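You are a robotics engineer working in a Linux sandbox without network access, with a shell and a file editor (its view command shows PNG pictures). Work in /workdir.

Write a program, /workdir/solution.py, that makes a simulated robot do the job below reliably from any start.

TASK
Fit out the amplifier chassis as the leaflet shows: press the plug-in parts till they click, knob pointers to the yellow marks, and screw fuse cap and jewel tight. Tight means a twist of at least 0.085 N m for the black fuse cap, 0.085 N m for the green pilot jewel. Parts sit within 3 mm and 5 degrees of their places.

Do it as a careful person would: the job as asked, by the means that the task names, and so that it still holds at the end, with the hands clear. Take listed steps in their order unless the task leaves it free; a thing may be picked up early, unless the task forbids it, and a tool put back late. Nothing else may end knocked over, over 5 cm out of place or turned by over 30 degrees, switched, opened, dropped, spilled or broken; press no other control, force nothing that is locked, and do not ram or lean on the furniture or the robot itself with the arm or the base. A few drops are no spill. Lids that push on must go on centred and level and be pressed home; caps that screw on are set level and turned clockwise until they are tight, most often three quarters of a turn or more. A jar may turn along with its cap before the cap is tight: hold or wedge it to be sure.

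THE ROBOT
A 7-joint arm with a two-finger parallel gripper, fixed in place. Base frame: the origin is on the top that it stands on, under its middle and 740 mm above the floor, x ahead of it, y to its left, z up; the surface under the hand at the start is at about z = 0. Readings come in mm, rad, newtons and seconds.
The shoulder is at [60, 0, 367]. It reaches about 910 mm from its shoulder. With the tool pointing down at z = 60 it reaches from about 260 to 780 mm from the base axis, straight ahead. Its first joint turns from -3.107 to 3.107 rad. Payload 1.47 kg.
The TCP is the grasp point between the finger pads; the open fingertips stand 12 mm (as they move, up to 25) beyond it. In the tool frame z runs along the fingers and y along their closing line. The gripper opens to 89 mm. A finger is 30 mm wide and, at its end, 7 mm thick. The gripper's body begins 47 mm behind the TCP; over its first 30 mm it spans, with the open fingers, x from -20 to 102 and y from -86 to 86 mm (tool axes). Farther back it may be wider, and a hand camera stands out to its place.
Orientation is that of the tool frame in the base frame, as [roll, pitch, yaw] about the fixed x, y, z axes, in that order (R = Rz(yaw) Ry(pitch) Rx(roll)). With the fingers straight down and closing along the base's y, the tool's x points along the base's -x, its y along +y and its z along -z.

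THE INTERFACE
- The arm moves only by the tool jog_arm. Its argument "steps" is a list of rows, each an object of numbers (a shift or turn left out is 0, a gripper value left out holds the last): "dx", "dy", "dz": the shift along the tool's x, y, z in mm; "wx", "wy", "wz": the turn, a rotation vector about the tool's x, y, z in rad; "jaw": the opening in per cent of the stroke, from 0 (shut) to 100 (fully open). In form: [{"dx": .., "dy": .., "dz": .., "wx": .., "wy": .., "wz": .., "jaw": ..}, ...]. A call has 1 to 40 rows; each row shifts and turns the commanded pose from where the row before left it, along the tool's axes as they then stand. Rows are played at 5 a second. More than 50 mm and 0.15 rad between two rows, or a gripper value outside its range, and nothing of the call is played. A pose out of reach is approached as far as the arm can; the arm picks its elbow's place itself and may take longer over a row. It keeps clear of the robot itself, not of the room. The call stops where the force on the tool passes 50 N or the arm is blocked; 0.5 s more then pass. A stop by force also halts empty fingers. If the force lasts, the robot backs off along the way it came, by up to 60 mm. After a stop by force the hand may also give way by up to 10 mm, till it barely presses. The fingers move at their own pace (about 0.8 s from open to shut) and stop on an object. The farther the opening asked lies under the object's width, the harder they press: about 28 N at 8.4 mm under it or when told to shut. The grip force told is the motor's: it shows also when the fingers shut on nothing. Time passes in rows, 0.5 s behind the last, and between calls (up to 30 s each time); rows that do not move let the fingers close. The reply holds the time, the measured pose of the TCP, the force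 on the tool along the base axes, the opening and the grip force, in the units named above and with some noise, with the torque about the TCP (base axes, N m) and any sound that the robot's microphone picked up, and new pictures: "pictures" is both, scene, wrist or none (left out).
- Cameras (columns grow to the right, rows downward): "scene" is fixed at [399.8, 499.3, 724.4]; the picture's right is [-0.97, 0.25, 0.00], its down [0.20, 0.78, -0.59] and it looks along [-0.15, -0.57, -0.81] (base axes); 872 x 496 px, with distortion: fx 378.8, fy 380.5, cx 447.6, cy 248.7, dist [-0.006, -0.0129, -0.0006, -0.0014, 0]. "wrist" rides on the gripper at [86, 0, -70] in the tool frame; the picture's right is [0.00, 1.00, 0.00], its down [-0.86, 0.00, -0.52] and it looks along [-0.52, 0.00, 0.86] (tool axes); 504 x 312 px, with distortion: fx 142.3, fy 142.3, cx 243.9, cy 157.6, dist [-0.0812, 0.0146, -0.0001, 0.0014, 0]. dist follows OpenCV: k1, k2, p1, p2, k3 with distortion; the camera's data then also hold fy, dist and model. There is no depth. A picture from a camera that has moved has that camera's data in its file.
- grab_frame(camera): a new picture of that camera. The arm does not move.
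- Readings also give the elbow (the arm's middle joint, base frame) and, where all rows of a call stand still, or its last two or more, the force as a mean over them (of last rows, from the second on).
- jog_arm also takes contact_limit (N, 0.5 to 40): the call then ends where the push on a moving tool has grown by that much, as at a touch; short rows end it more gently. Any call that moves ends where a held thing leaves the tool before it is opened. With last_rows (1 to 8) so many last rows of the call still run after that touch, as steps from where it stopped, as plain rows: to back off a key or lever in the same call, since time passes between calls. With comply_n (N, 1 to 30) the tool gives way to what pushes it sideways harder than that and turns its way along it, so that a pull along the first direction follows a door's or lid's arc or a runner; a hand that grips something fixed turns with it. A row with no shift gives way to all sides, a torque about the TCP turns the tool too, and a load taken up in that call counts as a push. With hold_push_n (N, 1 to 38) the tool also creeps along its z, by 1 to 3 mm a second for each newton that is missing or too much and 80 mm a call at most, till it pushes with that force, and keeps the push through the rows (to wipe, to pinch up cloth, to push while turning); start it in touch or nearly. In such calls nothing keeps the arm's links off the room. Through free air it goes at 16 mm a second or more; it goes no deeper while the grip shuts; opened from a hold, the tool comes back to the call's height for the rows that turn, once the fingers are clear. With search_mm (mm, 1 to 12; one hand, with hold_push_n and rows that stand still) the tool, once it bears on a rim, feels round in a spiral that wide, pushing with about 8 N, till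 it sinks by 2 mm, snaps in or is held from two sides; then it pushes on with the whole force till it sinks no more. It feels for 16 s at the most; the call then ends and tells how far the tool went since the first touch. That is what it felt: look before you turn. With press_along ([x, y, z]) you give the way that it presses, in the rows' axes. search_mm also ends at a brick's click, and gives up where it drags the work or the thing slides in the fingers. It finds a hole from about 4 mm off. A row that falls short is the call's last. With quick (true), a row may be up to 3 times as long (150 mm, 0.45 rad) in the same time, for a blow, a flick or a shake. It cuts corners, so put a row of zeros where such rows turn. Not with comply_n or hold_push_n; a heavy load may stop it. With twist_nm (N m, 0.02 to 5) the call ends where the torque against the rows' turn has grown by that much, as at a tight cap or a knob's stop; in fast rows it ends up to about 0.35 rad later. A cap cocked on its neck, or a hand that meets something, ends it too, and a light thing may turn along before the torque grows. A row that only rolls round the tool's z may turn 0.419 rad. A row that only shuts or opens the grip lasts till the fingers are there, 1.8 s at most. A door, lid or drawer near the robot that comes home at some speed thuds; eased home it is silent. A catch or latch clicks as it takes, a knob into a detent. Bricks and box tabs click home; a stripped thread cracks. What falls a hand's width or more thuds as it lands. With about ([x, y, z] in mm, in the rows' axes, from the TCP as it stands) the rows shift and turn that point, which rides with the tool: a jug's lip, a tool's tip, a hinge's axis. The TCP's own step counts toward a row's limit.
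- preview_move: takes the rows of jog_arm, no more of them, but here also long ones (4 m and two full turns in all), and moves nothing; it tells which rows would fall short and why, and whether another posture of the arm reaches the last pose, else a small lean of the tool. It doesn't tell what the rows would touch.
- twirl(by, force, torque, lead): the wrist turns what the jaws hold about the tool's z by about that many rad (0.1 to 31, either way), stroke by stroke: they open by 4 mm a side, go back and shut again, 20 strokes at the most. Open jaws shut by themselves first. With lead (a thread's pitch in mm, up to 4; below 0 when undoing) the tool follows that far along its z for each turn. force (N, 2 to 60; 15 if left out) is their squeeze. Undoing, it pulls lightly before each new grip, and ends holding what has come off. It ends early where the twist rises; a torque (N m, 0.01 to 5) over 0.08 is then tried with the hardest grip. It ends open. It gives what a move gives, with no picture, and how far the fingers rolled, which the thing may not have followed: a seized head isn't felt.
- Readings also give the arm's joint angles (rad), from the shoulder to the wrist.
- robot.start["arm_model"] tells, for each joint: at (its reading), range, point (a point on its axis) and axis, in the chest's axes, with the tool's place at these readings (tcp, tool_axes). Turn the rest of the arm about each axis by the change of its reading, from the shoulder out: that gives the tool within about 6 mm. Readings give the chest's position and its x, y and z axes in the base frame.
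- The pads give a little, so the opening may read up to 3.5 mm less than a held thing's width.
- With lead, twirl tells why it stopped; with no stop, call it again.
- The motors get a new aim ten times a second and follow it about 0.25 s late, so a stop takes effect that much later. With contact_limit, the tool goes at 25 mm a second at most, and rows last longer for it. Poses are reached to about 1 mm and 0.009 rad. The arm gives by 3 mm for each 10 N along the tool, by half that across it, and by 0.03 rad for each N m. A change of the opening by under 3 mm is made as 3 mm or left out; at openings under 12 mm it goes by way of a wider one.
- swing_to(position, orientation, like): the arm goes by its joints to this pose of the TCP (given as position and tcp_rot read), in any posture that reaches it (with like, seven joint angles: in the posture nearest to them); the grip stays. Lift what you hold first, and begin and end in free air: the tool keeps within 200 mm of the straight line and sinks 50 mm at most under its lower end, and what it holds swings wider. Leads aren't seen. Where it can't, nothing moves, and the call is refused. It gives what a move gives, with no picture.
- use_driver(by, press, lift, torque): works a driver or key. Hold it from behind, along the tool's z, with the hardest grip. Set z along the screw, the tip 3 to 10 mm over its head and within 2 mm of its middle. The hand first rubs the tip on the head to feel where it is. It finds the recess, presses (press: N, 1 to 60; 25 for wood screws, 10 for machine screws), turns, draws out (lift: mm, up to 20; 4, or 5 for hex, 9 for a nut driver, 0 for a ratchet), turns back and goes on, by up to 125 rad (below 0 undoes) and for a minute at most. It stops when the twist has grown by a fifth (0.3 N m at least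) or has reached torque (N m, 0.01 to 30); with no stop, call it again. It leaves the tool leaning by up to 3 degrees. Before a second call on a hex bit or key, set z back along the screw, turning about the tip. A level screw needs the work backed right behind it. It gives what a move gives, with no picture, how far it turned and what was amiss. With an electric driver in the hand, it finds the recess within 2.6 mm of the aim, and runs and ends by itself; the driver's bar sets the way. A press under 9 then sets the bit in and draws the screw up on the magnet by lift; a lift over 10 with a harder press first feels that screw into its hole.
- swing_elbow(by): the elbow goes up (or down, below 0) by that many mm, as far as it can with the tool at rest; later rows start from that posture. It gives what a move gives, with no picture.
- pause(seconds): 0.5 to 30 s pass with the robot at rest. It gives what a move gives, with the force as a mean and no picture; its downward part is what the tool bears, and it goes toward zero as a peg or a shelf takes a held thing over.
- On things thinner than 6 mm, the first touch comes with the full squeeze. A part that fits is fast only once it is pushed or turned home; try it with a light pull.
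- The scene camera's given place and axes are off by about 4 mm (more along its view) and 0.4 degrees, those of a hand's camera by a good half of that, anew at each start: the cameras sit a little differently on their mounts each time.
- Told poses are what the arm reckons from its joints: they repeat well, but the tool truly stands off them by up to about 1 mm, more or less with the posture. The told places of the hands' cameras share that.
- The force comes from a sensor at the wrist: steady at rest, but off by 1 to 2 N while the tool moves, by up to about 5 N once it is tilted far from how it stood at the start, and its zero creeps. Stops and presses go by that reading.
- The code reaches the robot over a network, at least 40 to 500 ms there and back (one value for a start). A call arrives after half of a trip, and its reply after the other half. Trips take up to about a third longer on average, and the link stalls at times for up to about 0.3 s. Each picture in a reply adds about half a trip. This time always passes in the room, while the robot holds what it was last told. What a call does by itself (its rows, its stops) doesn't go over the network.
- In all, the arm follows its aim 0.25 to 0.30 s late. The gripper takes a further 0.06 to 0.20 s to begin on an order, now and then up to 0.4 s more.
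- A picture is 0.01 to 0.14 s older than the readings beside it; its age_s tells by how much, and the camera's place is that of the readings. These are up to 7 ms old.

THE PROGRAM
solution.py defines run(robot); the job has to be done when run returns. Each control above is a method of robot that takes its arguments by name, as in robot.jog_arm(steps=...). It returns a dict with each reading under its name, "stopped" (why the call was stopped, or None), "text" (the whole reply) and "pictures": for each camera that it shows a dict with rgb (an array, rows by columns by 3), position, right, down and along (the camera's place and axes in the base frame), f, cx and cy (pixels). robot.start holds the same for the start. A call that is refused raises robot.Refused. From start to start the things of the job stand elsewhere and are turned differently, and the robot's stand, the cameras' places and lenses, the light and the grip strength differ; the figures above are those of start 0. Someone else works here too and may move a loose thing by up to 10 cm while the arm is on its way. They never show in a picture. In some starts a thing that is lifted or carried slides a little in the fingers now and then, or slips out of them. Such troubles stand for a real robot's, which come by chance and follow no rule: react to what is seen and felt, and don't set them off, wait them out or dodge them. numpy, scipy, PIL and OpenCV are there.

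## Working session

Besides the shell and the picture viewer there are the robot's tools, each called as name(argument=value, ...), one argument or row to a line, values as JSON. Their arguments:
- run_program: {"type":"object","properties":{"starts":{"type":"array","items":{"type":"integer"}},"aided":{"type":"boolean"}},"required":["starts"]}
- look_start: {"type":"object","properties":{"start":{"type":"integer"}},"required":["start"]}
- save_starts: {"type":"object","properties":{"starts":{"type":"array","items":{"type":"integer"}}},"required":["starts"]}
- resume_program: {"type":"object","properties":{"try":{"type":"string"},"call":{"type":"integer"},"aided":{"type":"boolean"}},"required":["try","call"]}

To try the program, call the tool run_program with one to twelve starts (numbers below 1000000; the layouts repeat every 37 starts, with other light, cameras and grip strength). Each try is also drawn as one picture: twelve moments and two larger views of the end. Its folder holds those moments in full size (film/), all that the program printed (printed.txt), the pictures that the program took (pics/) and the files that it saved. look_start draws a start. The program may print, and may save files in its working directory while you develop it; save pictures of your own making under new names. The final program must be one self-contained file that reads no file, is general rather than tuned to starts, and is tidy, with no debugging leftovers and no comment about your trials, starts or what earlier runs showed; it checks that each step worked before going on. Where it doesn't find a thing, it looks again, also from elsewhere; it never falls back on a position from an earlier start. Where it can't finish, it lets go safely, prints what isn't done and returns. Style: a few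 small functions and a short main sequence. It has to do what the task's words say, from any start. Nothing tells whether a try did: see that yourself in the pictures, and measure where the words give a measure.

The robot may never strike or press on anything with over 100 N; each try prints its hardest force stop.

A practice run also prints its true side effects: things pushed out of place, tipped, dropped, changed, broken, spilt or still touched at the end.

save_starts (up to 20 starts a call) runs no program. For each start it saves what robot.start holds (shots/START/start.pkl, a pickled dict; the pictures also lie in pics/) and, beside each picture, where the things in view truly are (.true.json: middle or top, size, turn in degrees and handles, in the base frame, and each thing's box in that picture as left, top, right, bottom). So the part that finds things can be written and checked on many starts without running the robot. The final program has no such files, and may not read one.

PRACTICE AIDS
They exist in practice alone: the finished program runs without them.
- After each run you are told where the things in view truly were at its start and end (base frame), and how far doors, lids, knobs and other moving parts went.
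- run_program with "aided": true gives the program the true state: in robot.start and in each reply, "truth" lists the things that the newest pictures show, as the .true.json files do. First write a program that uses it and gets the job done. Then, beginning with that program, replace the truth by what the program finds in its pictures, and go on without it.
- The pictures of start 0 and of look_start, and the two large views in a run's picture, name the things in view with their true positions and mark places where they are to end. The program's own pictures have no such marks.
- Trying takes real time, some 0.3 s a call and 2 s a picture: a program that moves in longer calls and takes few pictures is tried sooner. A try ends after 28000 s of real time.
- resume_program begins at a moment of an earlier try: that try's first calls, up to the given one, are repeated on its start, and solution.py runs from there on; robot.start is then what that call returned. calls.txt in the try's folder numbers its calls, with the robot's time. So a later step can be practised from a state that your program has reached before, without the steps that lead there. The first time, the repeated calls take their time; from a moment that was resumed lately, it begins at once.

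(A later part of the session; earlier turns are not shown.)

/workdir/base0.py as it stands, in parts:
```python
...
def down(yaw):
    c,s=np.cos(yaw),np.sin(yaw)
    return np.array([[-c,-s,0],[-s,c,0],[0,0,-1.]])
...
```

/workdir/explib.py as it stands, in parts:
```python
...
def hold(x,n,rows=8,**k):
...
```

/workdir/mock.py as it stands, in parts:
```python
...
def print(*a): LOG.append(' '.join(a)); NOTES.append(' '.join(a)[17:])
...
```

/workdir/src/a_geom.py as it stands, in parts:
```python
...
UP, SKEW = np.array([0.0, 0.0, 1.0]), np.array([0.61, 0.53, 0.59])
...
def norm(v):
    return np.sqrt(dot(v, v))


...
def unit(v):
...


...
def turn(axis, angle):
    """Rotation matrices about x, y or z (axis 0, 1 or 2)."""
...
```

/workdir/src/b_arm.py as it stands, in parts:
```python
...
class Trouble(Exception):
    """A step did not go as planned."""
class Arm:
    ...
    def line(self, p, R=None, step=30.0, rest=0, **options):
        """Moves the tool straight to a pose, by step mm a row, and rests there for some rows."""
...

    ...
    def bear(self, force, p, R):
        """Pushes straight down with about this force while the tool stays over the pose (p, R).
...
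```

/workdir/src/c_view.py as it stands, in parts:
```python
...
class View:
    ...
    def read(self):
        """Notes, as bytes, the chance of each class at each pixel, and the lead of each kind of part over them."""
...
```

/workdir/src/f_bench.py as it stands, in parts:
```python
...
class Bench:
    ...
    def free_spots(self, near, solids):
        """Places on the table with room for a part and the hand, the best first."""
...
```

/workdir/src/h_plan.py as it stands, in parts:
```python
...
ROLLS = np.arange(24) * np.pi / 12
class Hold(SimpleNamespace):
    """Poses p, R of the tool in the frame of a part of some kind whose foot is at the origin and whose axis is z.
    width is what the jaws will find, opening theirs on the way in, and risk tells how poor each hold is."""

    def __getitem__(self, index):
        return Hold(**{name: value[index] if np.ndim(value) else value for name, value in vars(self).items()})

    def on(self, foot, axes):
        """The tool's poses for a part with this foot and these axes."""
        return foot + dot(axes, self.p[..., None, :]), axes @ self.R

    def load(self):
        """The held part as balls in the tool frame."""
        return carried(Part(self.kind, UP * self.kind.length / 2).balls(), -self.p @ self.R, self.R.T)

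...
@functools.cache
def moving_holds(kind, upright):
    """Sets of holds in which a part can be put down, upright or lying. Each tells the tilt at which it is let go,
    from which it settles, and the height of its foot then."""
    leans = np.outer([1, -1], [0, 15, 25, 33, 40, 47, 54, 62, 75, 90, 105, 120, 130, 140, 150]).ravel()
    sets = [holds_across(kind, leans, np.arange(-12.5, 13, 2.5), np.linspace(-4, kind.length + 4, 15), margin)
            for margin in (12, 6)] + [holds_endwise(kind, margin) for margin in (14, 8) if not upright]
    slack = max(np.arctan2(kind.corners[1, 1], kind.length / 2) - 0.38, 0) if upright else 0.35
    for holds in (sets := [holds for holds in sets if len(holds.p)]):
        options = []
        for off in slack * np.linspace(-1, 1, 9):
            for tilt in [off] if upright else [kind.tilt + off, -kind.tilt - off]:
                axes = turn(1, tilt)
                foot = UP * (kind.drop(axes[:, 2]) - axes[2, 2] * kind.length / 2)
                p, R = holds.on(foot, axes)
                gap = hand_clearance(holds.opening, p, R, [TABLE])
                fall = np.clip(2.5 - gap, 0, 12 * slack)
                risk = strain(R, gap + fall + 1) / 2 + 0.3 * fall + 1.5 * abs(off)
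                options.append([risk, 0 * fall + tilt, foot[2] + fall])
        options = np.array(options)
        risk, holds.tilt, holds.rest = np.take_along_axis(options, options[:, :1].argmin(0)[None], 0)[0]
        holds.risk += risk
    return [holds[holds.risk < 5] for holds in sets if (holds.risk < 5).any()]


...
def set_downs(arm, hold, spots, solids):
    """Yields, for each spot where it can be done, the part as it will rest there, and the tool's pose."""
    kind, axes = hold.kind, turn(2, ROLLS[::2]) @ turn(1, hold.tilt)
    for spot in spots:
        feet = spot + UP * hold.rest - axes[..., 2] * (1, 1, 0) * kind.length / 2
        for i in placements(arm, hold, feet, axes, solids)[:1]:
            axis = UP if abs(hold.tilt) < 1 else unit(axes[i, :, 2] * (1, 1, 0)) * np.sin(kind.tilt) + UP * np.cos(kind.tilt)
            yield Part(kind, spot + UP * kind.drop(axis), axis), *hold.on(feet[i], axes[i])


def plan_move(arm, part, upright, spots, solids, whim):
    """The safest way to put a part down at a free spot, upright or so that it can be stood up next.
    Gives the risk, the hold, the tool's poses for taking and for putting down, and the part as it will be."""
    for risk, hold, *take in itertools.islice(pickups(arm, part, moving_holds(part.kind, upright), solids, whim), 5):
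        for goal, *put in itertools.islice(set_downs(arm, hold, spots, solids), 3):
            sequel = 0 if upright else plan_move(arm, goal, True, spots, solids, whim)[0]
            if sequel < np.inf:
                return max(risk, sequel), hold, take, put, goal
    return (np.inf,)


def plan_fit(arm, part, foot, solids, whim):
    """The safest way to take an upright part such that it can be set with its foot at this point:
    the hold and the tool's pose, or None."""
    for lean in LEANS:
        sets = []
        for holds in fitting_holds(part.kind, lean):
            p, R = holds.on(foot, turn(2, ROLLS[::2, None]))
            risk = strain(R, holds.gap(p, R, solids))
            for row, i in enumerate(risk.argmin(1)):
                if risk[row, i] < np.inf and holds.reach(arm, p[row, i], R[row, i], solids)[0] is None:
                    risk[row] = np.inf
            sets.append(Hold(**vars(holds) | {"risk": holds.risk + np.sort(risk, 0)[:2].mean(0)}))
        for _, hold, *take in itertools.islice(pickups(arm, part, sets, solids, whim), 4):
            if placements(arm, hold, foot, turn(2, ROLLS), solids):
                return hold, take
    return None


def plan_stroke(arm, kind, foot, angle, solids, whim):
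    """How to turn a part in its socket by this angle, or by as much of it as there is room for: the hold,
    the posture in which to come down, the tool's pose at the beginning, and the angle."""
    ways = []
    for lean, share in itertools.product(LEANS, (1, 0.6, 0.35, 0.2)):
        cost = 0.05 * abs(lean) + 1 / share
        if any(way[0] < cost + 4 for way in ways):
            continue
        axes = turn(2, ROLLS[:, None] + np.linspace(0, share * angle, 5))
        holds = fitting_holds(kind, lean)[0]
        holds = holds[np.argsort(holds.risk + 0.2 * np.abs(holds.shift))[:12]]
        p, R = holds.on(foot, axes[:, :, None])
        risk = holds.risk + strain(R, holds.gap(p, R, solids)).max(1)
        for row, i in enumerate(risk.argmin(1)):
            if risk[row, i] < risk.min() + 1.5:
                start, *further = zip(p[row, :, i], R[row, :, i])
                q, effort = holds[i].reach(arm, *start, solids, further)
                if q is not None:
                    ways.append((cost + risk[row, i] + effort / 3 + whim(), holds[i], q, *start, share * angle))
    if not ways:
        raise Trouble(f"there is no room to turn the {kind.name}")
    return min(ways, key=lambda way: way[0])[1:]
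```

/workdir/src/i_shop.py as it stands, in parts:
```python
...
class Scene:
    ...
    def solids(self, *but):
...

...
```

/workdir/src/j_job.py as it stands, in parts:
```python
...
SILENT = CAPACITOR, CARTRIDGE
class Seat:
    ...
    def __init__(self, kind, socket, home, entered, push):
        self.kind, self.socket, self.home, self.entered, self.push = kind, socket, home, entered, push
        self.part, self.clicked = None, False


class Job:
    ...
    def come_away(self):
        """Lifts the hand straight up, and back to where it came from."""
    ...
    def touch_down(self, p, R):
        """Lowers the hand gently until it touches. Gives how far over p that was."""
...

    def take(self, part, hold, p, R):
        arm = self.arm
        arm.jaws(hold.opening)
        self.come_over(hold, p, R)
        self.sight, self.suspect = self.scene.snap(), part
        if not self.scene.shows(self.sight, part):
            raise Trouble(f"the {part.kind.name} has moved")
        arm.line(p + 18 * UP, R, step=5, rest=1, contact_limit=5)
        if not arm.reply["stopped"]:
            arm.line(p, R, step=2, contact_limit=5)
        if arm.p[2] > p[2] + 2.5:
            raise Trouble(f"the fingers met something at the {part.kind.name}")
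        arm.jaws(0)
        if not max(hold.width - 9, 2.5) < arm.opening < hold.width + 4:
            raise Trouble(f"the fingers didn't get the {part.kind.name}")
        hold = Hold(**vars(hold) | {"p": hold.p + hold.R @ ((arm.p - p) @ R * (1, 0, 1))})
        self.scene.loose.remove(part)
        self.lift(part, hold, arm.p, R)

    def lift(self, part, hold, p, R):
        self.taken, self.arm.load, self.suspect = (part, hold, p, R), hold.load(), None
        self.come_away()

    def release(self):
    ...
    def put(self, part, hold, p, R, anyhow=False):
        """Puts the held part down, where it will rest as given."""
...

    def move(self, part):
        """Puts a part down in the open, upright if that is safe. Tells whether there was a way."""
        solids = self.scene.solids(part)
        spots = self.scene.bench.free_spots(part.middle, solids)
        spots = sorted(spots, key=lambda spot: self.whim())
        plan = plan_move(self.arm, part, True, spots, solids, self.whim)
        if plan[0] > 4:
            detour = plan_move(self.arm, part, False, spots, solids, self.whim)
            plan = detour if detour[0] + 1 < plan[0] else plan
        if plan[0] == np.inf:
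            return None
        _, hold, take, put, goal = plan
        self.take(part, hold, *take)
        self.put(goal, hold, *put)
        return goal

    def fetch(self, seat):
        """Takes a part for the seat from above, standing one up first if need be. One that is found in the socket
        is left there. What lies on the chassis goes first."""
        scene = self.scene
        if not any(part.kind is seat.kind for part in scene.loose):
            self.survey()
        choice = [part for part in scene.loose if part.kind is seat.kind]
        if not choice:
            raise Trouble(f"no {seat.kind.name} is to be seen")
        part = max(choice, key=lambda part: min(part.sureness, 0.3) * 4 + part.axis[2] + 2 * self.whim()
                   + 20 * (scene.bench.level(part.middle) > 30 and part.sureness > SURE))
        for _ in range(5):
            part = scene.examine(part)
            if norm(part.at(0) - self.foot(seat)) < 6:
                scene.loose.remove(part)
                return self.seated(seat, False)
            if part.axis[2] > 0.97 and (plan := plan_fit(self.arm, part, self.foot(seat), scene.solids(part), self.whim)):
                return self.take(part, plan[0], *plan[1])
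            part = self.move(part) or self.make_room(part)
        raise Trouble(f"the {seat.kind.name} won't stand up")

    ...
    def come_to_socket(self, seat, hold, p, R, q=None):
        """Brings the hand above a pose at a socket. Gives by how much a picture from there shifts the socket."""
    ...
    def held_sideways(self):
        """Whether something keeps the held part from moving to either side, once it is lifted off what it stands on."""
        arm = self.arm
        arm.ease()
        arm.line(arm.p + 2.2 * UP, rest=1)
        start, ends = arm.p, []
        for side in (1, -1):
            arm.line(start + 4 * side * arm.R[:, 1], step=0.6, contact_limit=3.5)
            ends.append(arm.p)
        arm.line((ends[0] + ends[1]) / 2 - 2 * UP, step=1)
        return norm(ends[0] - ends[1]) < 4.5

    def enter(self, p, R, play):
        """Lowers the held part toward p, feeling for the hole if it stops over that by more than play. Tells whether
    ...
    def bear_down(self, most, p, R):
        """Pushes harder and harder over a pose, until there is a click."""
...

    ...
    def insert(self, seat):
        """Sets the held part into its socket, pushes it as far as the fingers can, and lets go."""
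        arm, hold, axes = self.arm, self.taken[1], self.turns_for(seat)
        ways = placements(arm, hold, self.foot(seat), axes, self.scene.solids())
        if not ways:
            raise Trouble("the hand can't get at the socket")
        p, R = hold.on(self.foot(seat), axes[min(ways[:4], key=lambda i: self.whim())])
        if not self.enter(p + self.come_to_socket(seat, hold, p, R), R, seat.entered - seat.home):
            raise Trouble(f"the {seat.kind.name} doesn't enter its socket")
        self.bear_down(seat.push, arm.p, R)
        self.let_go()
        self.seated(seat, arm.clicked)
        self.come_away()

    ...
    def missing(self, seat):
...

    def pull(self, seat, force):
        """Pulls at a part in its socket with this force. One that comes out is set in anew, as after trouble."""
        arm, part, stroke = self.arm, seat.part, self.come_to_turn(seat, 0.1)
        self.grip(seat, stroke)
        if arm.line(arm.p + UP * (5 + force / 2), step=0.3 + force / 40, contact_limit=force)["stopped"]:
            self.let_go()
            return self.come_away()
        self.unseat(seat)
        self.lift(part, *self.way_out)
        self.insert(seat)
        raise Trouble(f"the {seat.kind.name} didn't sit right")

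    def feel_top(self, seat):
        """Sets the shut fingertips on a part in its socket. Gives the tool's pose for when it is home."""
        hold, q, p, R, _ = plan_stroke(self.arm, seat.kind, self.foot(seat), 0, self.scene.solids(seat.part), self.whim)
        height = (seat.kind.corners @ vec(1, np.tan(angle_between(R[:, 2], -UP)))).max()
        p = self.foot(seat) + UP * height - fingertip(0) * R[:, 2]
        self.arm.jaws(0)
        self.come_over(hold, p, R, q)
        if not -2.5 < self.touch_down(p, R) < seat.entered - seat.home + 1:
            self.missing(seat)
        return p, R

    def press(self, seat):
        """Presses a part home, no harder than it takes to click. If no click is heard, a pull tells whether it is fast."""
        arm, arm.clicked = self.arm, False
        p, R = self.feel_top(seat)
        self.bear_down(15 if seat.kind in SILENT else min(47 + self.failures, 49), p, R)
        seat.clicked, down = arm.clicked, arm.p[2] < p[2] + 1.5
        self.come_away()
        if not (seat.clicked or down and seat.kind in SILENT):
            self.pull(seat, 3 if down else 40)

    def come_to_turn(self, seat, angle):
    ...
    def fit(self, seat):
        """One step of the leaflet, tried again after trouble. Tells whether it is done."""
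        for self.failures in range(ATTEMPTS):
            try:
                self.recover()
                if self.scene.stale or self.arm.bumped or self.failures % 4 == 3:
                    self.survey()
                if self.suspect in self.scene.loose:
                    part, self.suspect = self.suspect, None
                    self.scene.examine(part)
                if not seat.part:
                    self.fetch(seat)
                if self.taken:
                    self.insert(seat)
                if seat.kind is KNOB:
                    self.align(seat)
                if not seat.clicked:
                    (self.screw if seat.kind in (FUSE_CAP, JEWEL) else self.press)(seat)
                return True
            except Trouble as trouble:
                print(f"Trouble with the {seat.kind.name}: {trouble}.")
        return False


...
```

```bash
cd /workdir && export OMP_NUM_THREADS=1 OPENBLAS_NUM_THREADS=1 && python3 - <<'E'
def sub(f,*pairs):
    s=open(f).read()
    for a,b in zip(pairs[::2],pairs[1::2]):
        assert s.count(a)==1,(f,a,s.count(a)); s=s.replace(a,b)
    open(f,'w').write(s)
sub('src/h_plan.py',
'''    width is what the jaws will find, opening theirs on the way in, and risk tells how poor each hold is."""
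''','''    width is what the jaws will find, opening theirs on the way in, and risk tells how poor each hold is.
    When it is put down, the part is let go at some tilt with its foot at the height rest, and settles to its attitude."""
    attitude = tilt = rest = 0
''',
'''def moving_holds(kind, upright):
    """Sets of holds in which a part can be put down, upright or lying. Each tells the tilt at which it is let go,
    from which it settles, and the height of its foot then."""
    leans = np.outer([1, -1], [0, 15, 25, 33, 40, 47, 54, 62, 75, 90, 105, 120, 130, 140, 150]).ravel()
''','''def moving_holds(kind, attitude):
    """Sets of holds in which a part can be put down with its axis at this angle: upright, lying or upside down."""
    leans = np.outer([1, -1], [0, 15, 25, 33, 40, 47, 54, 62, 75, 90, 105, 120, 130, 140, 150, 165, 180]).ravel()
    lying = attitude == kind.tilt
''',
"for margin in (14, 8) if not upright]","for margin in (14, 8) if lying]",
"    slack = max(np.arctan2(kind.corners[1, 1], kind.length / 2) - 0.38, 0) if upright else 0.35\n",
"    slack = 0.35 if lying else max(np.arctan2(kind.corners[[1, -2], 1][int(attitude > 0)], kind.length / 2) - 0.38, 0)\n",
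"for tilt in [off] if upright else [kind.tilt + off, -kind.tilt - off]:","for tilt in [attitude + off, -attitude - off][:1 + lying]:",
"        holds.risk += risk\n","        holds.risk, holds.attitude = holds.risk + risk, attitude\n",
"            axis = UP if abs(hold.tilt) < 1 else unit(axes[i, :, 2] * (1, 1, 0)) * np.sin(kind.tilt) + UP * np.cos(kind.tilt)\n",
"            axis = unit(axes[i, :, 2] * (1, 1, 0)) * np.sin(hold.attitude) + UP * np.cos(hold.attitude)\n",
'''def plan_move(arm, part, upright, spots, solids, whim):
    """The safest way to put a part down at a free spot, upright or so that it can be stood up next.
''','''def plan_move(arm, part, attitude, spots, solids, whim):
    """The safest way to put a part down at a free spot in some attitude; if lying, so that it can be stood up next.
''',
"moving_holds(part.kind, upright), solids","moving_holds(part.kind, attitude), solids",
"sequel = 0 if upright else plan_move(arm, goal, True, spots, solids, whim)[0]","sequel = plan_move(arm, goal, 0, spots, solids, whim)[0] if attitude == part.kind.tilt else 0",
"turn(2, ROLLS[::2, None]))","turn(2, ROLLS[:, None]))",
'''            sets.append(Hold(**vars(holds) | {"risk": holds.risk + np.sort(risk, 0)[:2].mean(0)}))
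''','''            best = np.sort(risk, 0)[:4]
            sets.append(Hold(**vars(holds) | {"risk": holds.risk + np.minimum(best, best[0] + 2).mean(0)}))
''',
"(1, 0.6, 0.35, 0.2)","(1, 0.6, 0.35, 0.2, 0.1)")
sub('src/j_job.py',
'''        self.kind, self.socket, self.home, self.entered, self.push = kind, socket, home, entered, push
''','''        self.kind, self.socket, self.home, self.play, self.push = kind, socket, home, entered - home, push
''',
'''        plan = plan_move(self.arm, part, True, spots, solids, self.whim)
        if plan[0] > 4:
            detour = plan_move(self.arm, part, False, spots, solids, self.whim)
            plan = detour if detour[0] + 1 < plan[0] else plan
''','''        plan = plan_move(self.arm, part, 0, spots, solids, self.whim)
        if plan[0] > 4:
            detour = plan_move(self.arm, part, part.kind.tilt, spots, solids, self.whim)
            plan = detour if detour[0] + 1 < plan[0] else plan
        if plan[0] == np.inf and part.axis[2] < -0.7:
            plan = plan_move(self.arm, part, np.pi, spots, solids, self.whim)
''',
'''    def move(self, part):
''','''    def reject(self, why):
        """Stands the held part in the open, where it settles and can be taken afresh."""
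        (part, hold, *_), solids = self.taken, self.scene.solids()
        self.come_away()
        for goal, *put in itertools.islice(set_downs(self.arm, hold, self.scene.bench.free_spots(part.middle, solids), solids), 1):
            self.put(goal, hold, *put)
        raise Trouble(f"the {part.kind.name} {why}")

    def move(self, part):
''',
'''        raise Trouble(f"the {seat.kind.name} won't stand up")''','''        raise Trouble(f"the {seat.kind.name} can't be taken so that it would fit")''',
'''        start, ends = arm.p, []
        for side in (1, -1):
            arm.line(start + 4 * side * arm.R[:, 1], step=0.6, contact_limit=3.5)
            ends.append(arm.p)
        arm.line((ends[0] + ends[1]) / 2 - 2 * UP, step=1)
        return norm(ends[0] - ends[1]) < 4.5
''','''        start = arm.p
        ends = [arm.line(start + 4 * side * arm.R[:, 1], step=0.6, contact_limit=3.5) for side in (1, -1)]
        if held := all(end["stopped"] for end in ends):
            arm.line(np.mean([end["position"] for end in ends], 0) - 2 * UP, step=1)
        return held
''',
'''        if not self.enter(p + self.come_to_socket(seat, hold, p, R), R, seat.entered - seat.home):
            raise Trouble(f"the {seat.kind.name} doesn't enter its socket")
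        self.bear_down(seat.push, arm.p, R)
''','''        if not self.enter(p + self.come_to_socket(seat, hold, p, R), R, seat.play):
            self.reject("doesn't enter its socket")
        self.bear_down(seat.push, arm.p, R)
        if seat.push > 20 and not arm.clicked and arm.p[2] > p[2] + seat.play:
            self.reject("has jammed on its socket")
''',
'''        """Pulls at a part in its socket with this force. One that comes out is set in anew, as after trouble."""''',
'''        """Pulls at a part in its socket with this force. One that comes out is rejected."""''',
'''        self.lift(part, *self.way_out)
        self.insert(seat)
        raise Trouble(f"the {seat.kind.name} didn't sit right")
''','''        self.taken, arm.load = (part, *self.way_out), self.way_out[0].load()
        self.reject("didn't sit right")
''',
'''        """Sets the shut fingertips on a part in its socket. Gives the tool's pose for when it is home."""''',
'''        """Sets the shut fingertips lightly on a part in its socket. Gives the tool's pose for when it is home."""''',
'''        if not -2.5 < self.touch_down(p, R) < seat.entered - seat.home + 1:
            self.missing(seat)
        return p, R
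''','''        if self.touch_down(p, R) < -2.5:
            self.missing(seat)
        self.arm.bear(4, p, R)
        return p, R
''',
'''        """Presses a part home, no harder than it takes to click. If no click is heard, a pull tells whether it is fast."""
        arm, arm.clicked = self.arm, False
        p, R = self.feel_top(seat)
        self.bear_down(15 if seat.kind in SILENT else min(47 + self.failures, 49), p, R)
        seat.clicked, down = arm.clicked, arm.p[2] < p[2] + 1.5
        self.come_away()
        if not (seat.clicked or down and seat.kind in SILENT):
            self.pull(seat, 3 if down else 40)
''','''        """Presses a part home, no harder than it takes to click, and feels that it is down. If no click is heard,
        a pull tells whether it is fast."""
        arm, arm.clicked = self.arm, False
        p, R = self.feel_top(seat)
        arm.clicked |= seat.clicked and arm.p[2] < p[2] + 2.5
        if arm.p[2] < p[2] + seat.play:
            self.bear_down(15 if seat.kind in SILENT else min(47 + self.failures, 49), p, R)
        seat.clicked, down = arm.clicked, arm.p[2] < p[2] + (2.5 if arm.clicked else 1.5)
        self.come_away()
        if not (down and (seat.clicked or seat.kind in SILENT)):
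            self.pull(seat, 3 if down else 40)
''',
'''        self.scene.loose.remove(part)
        self.lift(part, hold, arm.p, R)

    def lift(self, part, hold, p, R):
        self.taken, self.arm.load, self.suspect = (part, hold, p, R), hold.load(), None
        self.come_away()
''','''        self.scene.loose.remove(part)
        self.taken, arm.load, self.suspect = (part, hold, arm.p, R), hold.load(), None
        self.come_away()
''',
'''                if not seat.clicked:
                    (self.screw if seat.kind in (FUSE_CAP, JEWEL) else self.press)(seat)
''','''                (self.screw if seat.kind in (FUSE_CAP, JEWEL) else self.press)(seat)
''')
E
python3 - <<'E'
import sys,re,glob,collections,numpy as np
S=collections.defaultdict(list)
for d in sorted(glob.glob('runs/03[578]_*')):
    t=open(d+'/trace.txt').read()
    for part in re.split(r'\[\d+\] fit \[',t)[1:]:
        name=part.split(' (')[0]
        if '~press' in part:
            a=part.split('~press')[-1]; be=re.findall(r'~(-?\d+\.\d)/(\d+)',a)
            if be and 'snap' in a: S[name].append((float(be[0][0]),float(be[-1][0])))
for k,v in S.items(): print(k,len(v),'first',np.percentile(np.array(v)[:,0],[0,5,50,95,100]),'at click',np.percentile(np.array(v)[:,1],[0,5,50,95,100]))
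E
```

```text
screening can 99 first [1.3  1.59 1.9  2.5  2.7 ] at click [-0.2   0.18  0.5   1.    1.2 ]
pilot bulb 15 first [1.4  1.47 1.7  2.12 2.4 ] at click [0.1  0.1  0.3  0.76 0.9 ]
knob 142 first [0.7 1.5 1.9 2.2 2.6] at click [0.  0.2 0.5 0.9 1.1]
link plug 1 first [5.3 5.3 5.3 5.3 5.3] at click [1.5 1.5 1.5 1.5 1.5]
```

```bash
cd /workdir && ls && wc -l src/*.py && cat mk.sh && cat src/j_job.py
```

```text
__pycache__
aim.py
base0.py
calls.py
cam0.py
cfg.py
cfg_collect.py
cfg_flip.py
cfg_full.py
chk.py
data
dev.py
e1.py
e2.py
e3.py
e4.py
ed.py
endnet.py
ends.py
ev0.py
ev1.py
ev2.py
ev3.py
exp1.py
exp10.py
exp11.py
exp12.py
exp2.py
exp3.py
exp4.py
exp5.py
exp6.py
exp7.py
exp8.py
exp9.py
explib.py
fix1.py
fix2.py
kin0.py
kin1.py
label.py
learn.py
lib0.py
m1.py
m2.py
m3.py
m4.py
m5.py
m6.py
mem.py
mk.sh
mock.py
moved.py
net.py
net2.py
old
pack.py
paint.py
paint2.py
pics
pl1.py
pl2.py
pl3.py
pl4.py
pl5.py
pl6.py
pl7.py
prep.py
refine.py
relabel.py
runs
sheets.py
shots
shots.py
solution.py
spy.py
src
start0
t1.py
t10.py
t11.py
t12.py
t13.py
t14.py
t15.py
t16.py
t17.py
t18.py
t19.py
t2.py
t20.py
t3.py
t4.py
t40.py
t41.py
t42.py
t43.py
t44.py
t45.py
t46.py
t47.py
t48.py
t49.py
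t5.py
t50.py
t51.py
t52.py
t53.py
t54.py
t55.py
t56.py
t57.py
t58.py
t59.py
t6.py
t60.py
t61.py
t62.py
t63.py
t64.py
t65.py
t66.py
t67.py
t68.py
t68b.txt
t68c.txt
t69.py
t69a.txt
t69b.txt
t7.py
t70.py
t71.py
t72.py
t73.py
t74.py
t75.py
t8.py
t9.py
tl.py
tools_dump.py
tools_sheet.py
tr.sh
track.py
v
   156 src/a_geom.py
   290 src/b_arm.py
   112 src/c_view.py
    83 src/d_chassis.py
    78 src/e_parts.py
   103 src/f_bench.py
   151 src/g_sight.py
   223 src/h_plan.py
   168 src/i_shop.py
   404 src/j_job.py
   335 src/z_weights.py
  2103 total
#!/bin/bash
cd /workdir; cat src/[a-z]_*.py "$@" > solution.py; python3 -m py_compile solution.py

# ---------------------------------------------------------------- the work

TIGHT, ATTEMPTS = 0.085, 10
SILENT = CAPACITOR, CARTRIDGE


class Seat:
    """Where a part belongs, and how far its fitting has come."""

    def __init__(self, kind, socket, home, entered, push):
        self.kind, self.socket, self.home, self.play, self.push = kind, socket, home, entered - home, push
        self.part, self.clicked = None, False


class Job:
    def __init__(self, robot):
        self.arm = Arm(robot)
        self.scene = Scene(self.arm)
        self.seats = [Seat(kind, socket, *heights) for kind, sockets, *heights in LEAFLET for socket in sockets]
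        self.failures, self.taken, self.way_out, self.sight, self.suspect = 0, None, None, None, None

    def whim(self):
        """A chance amount that makes the plans differ after failures."""
        return CHANCE.uniform(0, 0.7 * self.failures)

    def survey(self):
        self.arm.bumped = False
        self.scene.survey([seat.kind for seat in self.seats if not seat.part])

    def foot(self, seat):
        return self.scene.bench.chassis.at(*seat.socket, seat.home)

    # ---- taking and putting down

    def come_over(self, hold, p, R, q=None, **options):
        """Brings the hand right above a pose."""
        solids = self.scene.solids()
        q = hold.reach(self.arm, p, R, solids)[0] if q is None else q
        if q is None or not self.arm.swing(q, solids + [AIRSPACE]):
            raise Trouble("there is no free way for the arm")
        self.way_out = hold, p, R
        self.arm.go(hold.descent(p)[1], R, **options)
        self.arm.tare()

    def come_away(self):
        """Lifts the hand straight up, and back to where it came from."""
        arm, (hold, p, _) = self.arm, self.way_out
        top, above, _ = hold.descent(p)
        arm.ease()
        if arm.p[2] < above[2] - 3:
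            arm.go(vec(*arm.p[:2], above[2]), step=6, tolerance=20)
        arm.go(top, tolerance=np.inf)
        self.way_out = None
        if arm.p[2] < top[2] - 30:
            arm.retreat()

    def touch_down(self, p, R):
        """Lowers the hand gently until it touches. Gives how far over p that was."""
        self.arm.line(p - 4 * UP, R, step=1.5, contact_limit=2.5)
        return self.arm.p[2] - p[2]

    def take(self, part, hold, p, R):
        arm = self.arm
        arm.jaws(hold.opening)
        self.come_over(hold, p, R)
        self.sight, self.suspect = self.scene.snap(), part
        if not self.scene.shows(self.sight, part):
            raise Trouble(f"the {part.kind.name} has moved")
        arm.line(p + 18 * UP, R, step=5, rest=1, contact_limit=5)
        if not arm.reply["stopped"]:
            arm.line(p, R, step=2, contact_limit=5)
        if arm.p[2] > p[2] + 2.5:
            raise Trouble(f"the fingers met something at the {part.kind.name}")
        arm.jaws(0)
        if not max(hold.width - 9, 2.5) < arm.opening < hold.width + 4:
            raise Trouble(f"the fingers didn't get the {part.kind.name}")
        hold = Hold(**vars(hold) | {"p": hold.p + hold.R @ ((arm.p - p) @ R * (1, 0, 1))})
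        self.scene.loose.remove(part)
        self.taken, arm.load, self.suspect = (part, hold, arm.p, R), hold.load(), None
        self.come_away()

    def release(self):
        self.arm.jaws(self.way_out[0].opening)

    def let_go(self):
        self.arm.ease()
        self.taken, self.arm.load = None, NOTHING
        self.release()

    def put(self, part, hold, p, R, anyhow=False):
        """Puts the held part down, where it will rest as given."""
        self.come_over(hold, p, R, contact_limit=8)
        if self.scene.bench.level(part.middle) > part.at(0)[2] + 4 and part.axis[2] > 0.99:
            self.enter(p, R, 4)
        elif self.touch_down(p, R) > 14 and not anyhow:
            self.scene.stale = True
            raise Trouble("something is in the way on the table")
        self.let_go()
        self.scene.loose.append(part)
        self.come_away()

    def reject(self, why):
        """Stands the held part in the open, where it settles and can be taken afresh."""
        (part, hold, *_), solids = self.taken, self.scene.solids()
        self.come_away()
        for goal, *put in itertools.islice(set_downs(self.arm, hold, self.scene.bench.free_spots(part.middle, solids), solids), 1):
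            self.put(goal, hold, *put)
        raise Trouble(f"the {part.kind.name} {why}")

    def move(self, part):
        """Puts a part down in the open, upright if that is safe. Tells whether there was a way."""
        solids = self.scene.solids(part)
        spots = self.scene.bench.free_spots(part.middle, solids)
        spots = sorted(spots, key=lambda spot: self.whim())
        plan = plan_move(self.arm, part, 0, spots, solids, self.whim)
        if plan[0] > 4:
            detour = plan_move(self.arm, part, part.kind.tilt, spots, solids, self.whim)
            plan = detour if detour[0] + 1 < plan[0] else plan
        if plan[0] == np.inf and part.axis[2] < -0.7:
            plan = plan_move(self.arm, part, np.pi, spots, solids, self.whim)
        if plan[0] == np.inf:
            return None
        _, hold, take, put, goal = plan
        self.take(part, hold, *take)
        self.put(goal, hold, *put)
        return goal

    def fetch(self, seat):
        """Takes a part for the seat from above, standing one up first if need be. One that is found in the socket
        is left there. What lies on the chassis goes first."""
        scene = self.scene
        if not any(part.kind is seat.kind for part in scene.loose):
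            self.survey()
        choice = [part for part in scene.loose if part.kind is seat.kind]
        if not choice:
            raise Trouble(f"no {seat.kind.name} is to be seen")
        part = max(choice, key=lambda part: min(part.sureness, 0.3) * 4 + part.axis[2] + 2 * self.whim()
                   + 20 * (scene.bench.level(part.middle) > 30 and part.sureness > SURE))
        for _ in range(5):
            part = scene.examine(part)
            if norm(part.at(0) - self.foot(seat)) < 6:
                scene.loose.remove(part)
                return self.seated(seat, False)
            if part.axis[2] > 0.97 and (plan := plan_fit(self.arm, part, self.foot(seat), scene.solids(part), self.whim)):
                return self.take(part, plan[0], *plan[1])
            part = self.move(part) or self.make_room(part)
        raise Trouble(f"the {seat.kind.name} can't be taken so that it would fit")

    def make_room(self, part):
        """Moves the nearest neighbour of a part that can't be taken."""
        gaps = [(clearance(other.balls(), part.solids(), 99), other) for other in self.scene.loose if other is not part]
        for gap, other in sorted(gaps, key=lambda pair: pair[0]):
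            if gap < 70 and self.move(self.scene.examine(other)):
                return min(self.scene.loose, key=lambda known: norm(known.middle - part.middle) + 99 * (known.kind is not part.kind))
        raise Trouble(f"the hand can't get at the {part.kind.name}")

    # ---- at the sockets

    def come_to_socket(self, seat, hold, p, R, q=None):
        """Brings the hand above a pose at a socket. Gives by how much a picture from there shifts the socket."""
        self.come_over(hold, p, R, q)
        self.sight = self.scene.snap()
        chassis, marks = fit_chassis([self.sight], self.scene.bench.chassis)
        shift = chassis.at(*seat.socket, seat.home) - self.foot(seat)
        shift *= marks > max(4, 1.5 * norm(shift))
        self.arm.go(hold.descent(p + shift)[1], R)
        return shift

    def held_sideways(self):
        """Whether something keeps the held part from moving to either side, once it is lifted off what it stands on."""
        arm = self.arm
        arm.ease()
        arm.line(arm.p + 2.2 * UP, rest=1)
        start = arm.p
        ends = [arm.line(start + 4 * side * arm.R[:, 1], step=0.6, contact_limit=3.5) for side in (1, -1)]
        if held := all(end["stopped"] for end in ends):
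            arm.line(np.mean([end["position"] for end in ends], 0) - 2 * UP, step=1)
        return held

    def enter(self, p, R, play):
        """Lowers the held part toward p, feeling for the hole if it stops over that by more than play. Tells whether
        it went in. A part that has slid in the fingers stops higher, but its hole holds it."""
        arm, arm.clicked = self.arm, False
        for tries, offset in enumerate([0 * UP, *2.2 * heading(CHANCE.uniform(0, 7) + vec(0, 2, 1, 3) * np.pi / 2)]):
            if tries:
                if arm.line(vec(*arm.p[:2], max(arm.p[2] + 6, p[2] + 22)), R, step=2, contact_limit=6)["stopped"]:
                    return True
                arm.go(vec(*(p + offset)[:2], arm.p[2]))
            if self.touch_down(p + offset, R) > play:
                arm.jog([{}] * 8, search_mm=3, **arm.pushing(11))
            if arm.clicked or arm.p[2] < p[2] + play and norm((arm.p - p)[:2]) < 5 or self.held_sideways():
                return True
        return False

    def bear_down(self, most, p, R):
        """Pushes harder and harder over a pose, until there is a click."""
        arm = self.arm
        for _ in range(12):
            if arm.clicked or arm.force[2] > most - 2:
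                break
            arm.bear(min(arm.force[2] + 7, most), p, R)

    def turns_for(self, seat):
        """The turns about its axis in which the held part may be set in. A knob is kept off its mark,
        where it might click before it is turned true."""
        part, hold, _, R = self.taken
        if seat.kind is not KNOB:
            return turn(2, ROLLS)
        at_mark = rotvec(R @ hold.R.T)[2] + self.scene.pointer(self.sight, part.at(KNOB.length))
        return turn(2, ROLLS[np.abs(wrap(ROLLS - at_mark)) > 0.55])

    def insert(self, seat):
        """Sets the held part into its socket, pushes it as far as the fingers can, and lets go."""
        arm, hold, axes = self.arm, self.taken[1], self.turns_for(seat)
        ways = placements(arm, hold, self.foot(seat), axes, self.scene.solids())
        if not ways:
            raise Trouble("the hand can't get at the socket")
        p, R = hold.on(self.foot(seat), axes[min(ways[:4], key=lambda i: self.whim())])
        if not self.enter(p + self.come_to_socket(seat, hold, p, R), R, seat.play):
            self.reject("doesn't enter its socket")
        self.bear_down(seat.push, arm.p, R)
        if seat.push > 20 and not arm.clicked and arm.p[2] > p[2] + seat.play:
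            self.reject("has jammed on its socket")
        self.let_go()
        self.seated(seat, arm.clicked)
        self.come_away()

    def seated(self, seat, clicked):
        seat.part, seat.clicked = Part(seat.kind, self.foot(seat) + UP * seat.kind.length / 2), clicked
        self.scene.fitted.append(seat.part)

    def unseat(self, seat):
        self.scene.fitted.remove(seat.part)
        seat.part, seat.clicked = None, False

    def missing(self, seat):
        self.unseat(seat)
        self.scene.stale = True
        raise Trouble(f"the {seat.kind.name} is not in its socket")

    def pull(self, seat, force):
        """Pulls at a part in its socket with this force. One that comes out is rejected."""
        arm, part, stroke = self.arm, seat.part, self.come_to_turn(seat, 0.1)
        self.grip(seat, stroke)
        if arm.line(arm.p + UP * (5 + force / 2), step=0.3 + force / 40, contact_limit=force)["stopped"]:
            self.let_go()
            return self.come_away()
        self.unseat(seat)
        self.taken, arm.load = (part, *self.way_out), self.way_out[0].load()
        self.reject("didn't sit right")

    def feel_top(self, seat):
        """Sets the shut fingertips lightly on a part in its socket. Gives the tool's pose for when it is home."""
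        hold, q, p, R, _ = plan_stroke(self.arm, seat.kind, self.foot(seat), 0, self.scene.solids(seat.part), self.whim)
        height = (seat.kind.corners @ vec(1, np.tan(angle_between(R[:, 2], -UP)))).max()
        p = self.foot(seat) + UP * height - fingertip(0) * R[:, 2]
        self.arm.jaws(0)
        self.come_over(hold, p, R, q)
        if self.touch_down(p, R) < -2.5:
            self.missing(seat)
        self.arm.bear(4, p, R)
        return p, R

    def press(self, seat):
        """Presses a part home, no harder than it takes to click, and feels that it is down. If no click is heard,
        a pull tells whether it is fast."""
        arm, arm.clicked = self.arm, False
        p, R = self.feel_top(seat)
        arm.clicked |= seat.clicked and arm.p[2] < p[2] + 2.5
        if arm.p[2] < p[2] + seat.play:
            self.bear_down(15 if seat.kind in SILENT else min(47 + self.failures, 49), p, R)
        seat.clicked, down = arm.clicked, arm.p[2] < p[2] + (2.5 if arm.clicked else 1.5)
        self.come_away()
        if not (down and (seat.clicked or seat.kind in SILENT)):
            self.pull(seat, 3 if down else 40)

    def come_to_turn(self, seat, angle):
        """Brings the open fingers down round a part in its socket. Gives the stroke by which they can turn it:
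        the tool's pose at the beginning, the centre, and as much of the angle as there is room for."""
        hold, q, p, R, angle = plan_stroke(self.arm, seat.kind, self.foot(seat), angle, self.scene.solids(seat.part), self.whim)
        self.arm.jaws(hold.opening)
        shift = self.come_to_socket(seat, hold, p, R, q)
        self.arm.line(p + shift, R, step=4, contact_limit=5)
        if norm(self.arm.p - p - shift) > 3:
            raise Trouble(f"the fingers met something at the {seat.kind.name}")
        return SimpleNamespace(p=p + shift, R=R, centre=self.foot(seat) + shift, angle=angle)

    def grip(self, seat, stroke, turned=0.0):
        """Turns the open fingers so far into a stroke and takes hold of the part in its socket."""
        arm, spin = self.arm, turn(2, turned)
        if abs(back := rotvec(spin @ stroke.R @ arm.R.T)[2]) > 0.1:
            arm.roll(back, stroke.centre, 0.14)
        arm.go(stroke.centre + spin @ (stroke.p - stroke.centre), spin @ stroke.R)
        arm.tare()
        arm.jaws(0)
        if abs(arm.opening - self.way_out[0].width) > 4:
            self.missing(seat)

    def tighten(self, stroke):
        """Turns the held cap on by small steps. Tells whether it came to resist with more than the twist asked for."""
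        twists = [0, 0]
        for step in range(int(min(abs(stroke.angle), 0.8) / 0.02)):
            self.arm.roll(-0.02, stroke.centre, 0.02, rest=2)
            twists.append(self.arm.twist(stroke.centre))
            if np.mean(twists[-3:]) > TIGHT + 0.04:
                return True
            if step > 8 and np.mean(twists[-8:]) < 0.025:
                break
        return False

    def screw(self, seat):
        """Screws a cap on, stroke by stroke, until it is tight, and checks that it is down."""
        arm, stroke, tight, turned = self.arm, self.come_to_turn(seat, -2.0), False, 0
        while not tight and turned < 11 * np.pi:
            self.grip(seat, stroke)
            resists = arm.roll(stroke.angle, stroke.centre, 0.08, twist_nm=0.07, **arm.pushing(4))["stopped"]
            turned += max(norm(rotvec(arm.R @ stroke.R.T)), 0.3)
            if resists:
                self.release()
                self.grip(seat, stroke)
                tight = self.tighten(stroke)
            self.release()
        self.come_away()
        p, _ = self.feel_top(seat)
        down = arm.p[2] < p[2] + 3
        self.come_away()
        if not (tight and down):
            self.pull(seat, 8)
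            raise Trouble(f"the {seat.kind.name} isn't screwed down")

    def read_knob(self, stroke):
        """The angle that a knob between the open fingers is short of its mark, as seen from two heights."""
        top = stroke.centre + UP * (KNOB.length + 1.5)
        angle = self.scene.pointer(self.scene.snap(), top)
        if abs(angle) > 0.15:
            return angle
        self.arm.go(self.arm.p + 15 * UP)
        return angle + wrap(self.scene.pointer(self.scene.snap(), top) - angle) / 2

    def align(self, seat):
        """Turns a knob until its pointer is at the mark. One that has clicked doesn't turn, so it may have to come off."""
        arm, stroke = self.arm, self.come_to_turn(seat, 2.0)
        arm.clicked = seat.clicked
        for _ in range(6 + int(4 / stroke.angle)):
            angle, seat.clicked = self.read_knob(stroke), arm.clicked
            if abs(angle) < np.radians(3.5 if seat.clicked else 1.5):
                return self.come_away()
            if seat.clicked:
                break
            angle, turned = np.clip(angle, -stroke.angle, stroke.angle), rotvec(arm.R @ stroke.R.T)[2]
            self.grip(seat, stroke, np.clip(turned, max(-angle, 0), stroke.angle - max(angle, 0)))
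            arm.roll(angle, stroke.centre, 0.12, rest=2, twist_nm=0.12)
            self.release()
        self.come_away()
        self.pull(seat, 40)
        raise Trouble("the knob is stuck off its mark")

    # ---- the steps

    def recover(self):
        """After trouble: gets the hand clear and empty, putting a held part back where it was."""
        arm = self.arm
        arm.ease()
        if self.taken and arm.jog([{}] * 3)["opening"] < 2.5:
            self.taken, arm.load, self.scene.stale = None, NOTHING, True
        if self.way_out:
            if not self.taken and arm.opening > 2.5:
                self.let_go()
            self.come_away()
        if self.taken:
            self.put(*self.taken, anyhow=True)

    def fit(self, seat):
        """One step of the leaflet, tried again after trouble. Tells whether it is done."""
        for self.failures in range(ATTEMPTS):
            try:
                self.recover()
                if self.scene.stale or self.arm.bumped or self.failures % 4 == 3:
                    self.survey()
                if self.suspect in self.scene.loose:
                    part, self.suspect = self.suspect, None
                    self.scene.examine(part)
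                if not seat.part:
                    self.fetch(seat)
                if self.taken:
                    self.insert(seat)
                if seat.kind is KNOB:
                    self.align(seat)
                (self.screw if seat.kind in (FUSE_CAP, JEWEL) else self.press)(seat)
                return True
            except Trouble as trouble:
                print(f"Trouble with the {seat.kind.name}: {trouble}.")
        return False


def run(robot):
    job = Job(robot)
    left = list(itertools.dropwhile(job.fit, job.seats))
    try:
        job.recover()
    except Trouble as trouble:
        print(f"The hand could not be cleared: {trouble}.")
    print("Not done: " + ", ".join(seat.kind.name for seat in left) if left else "The chassis is fitted out.")
```

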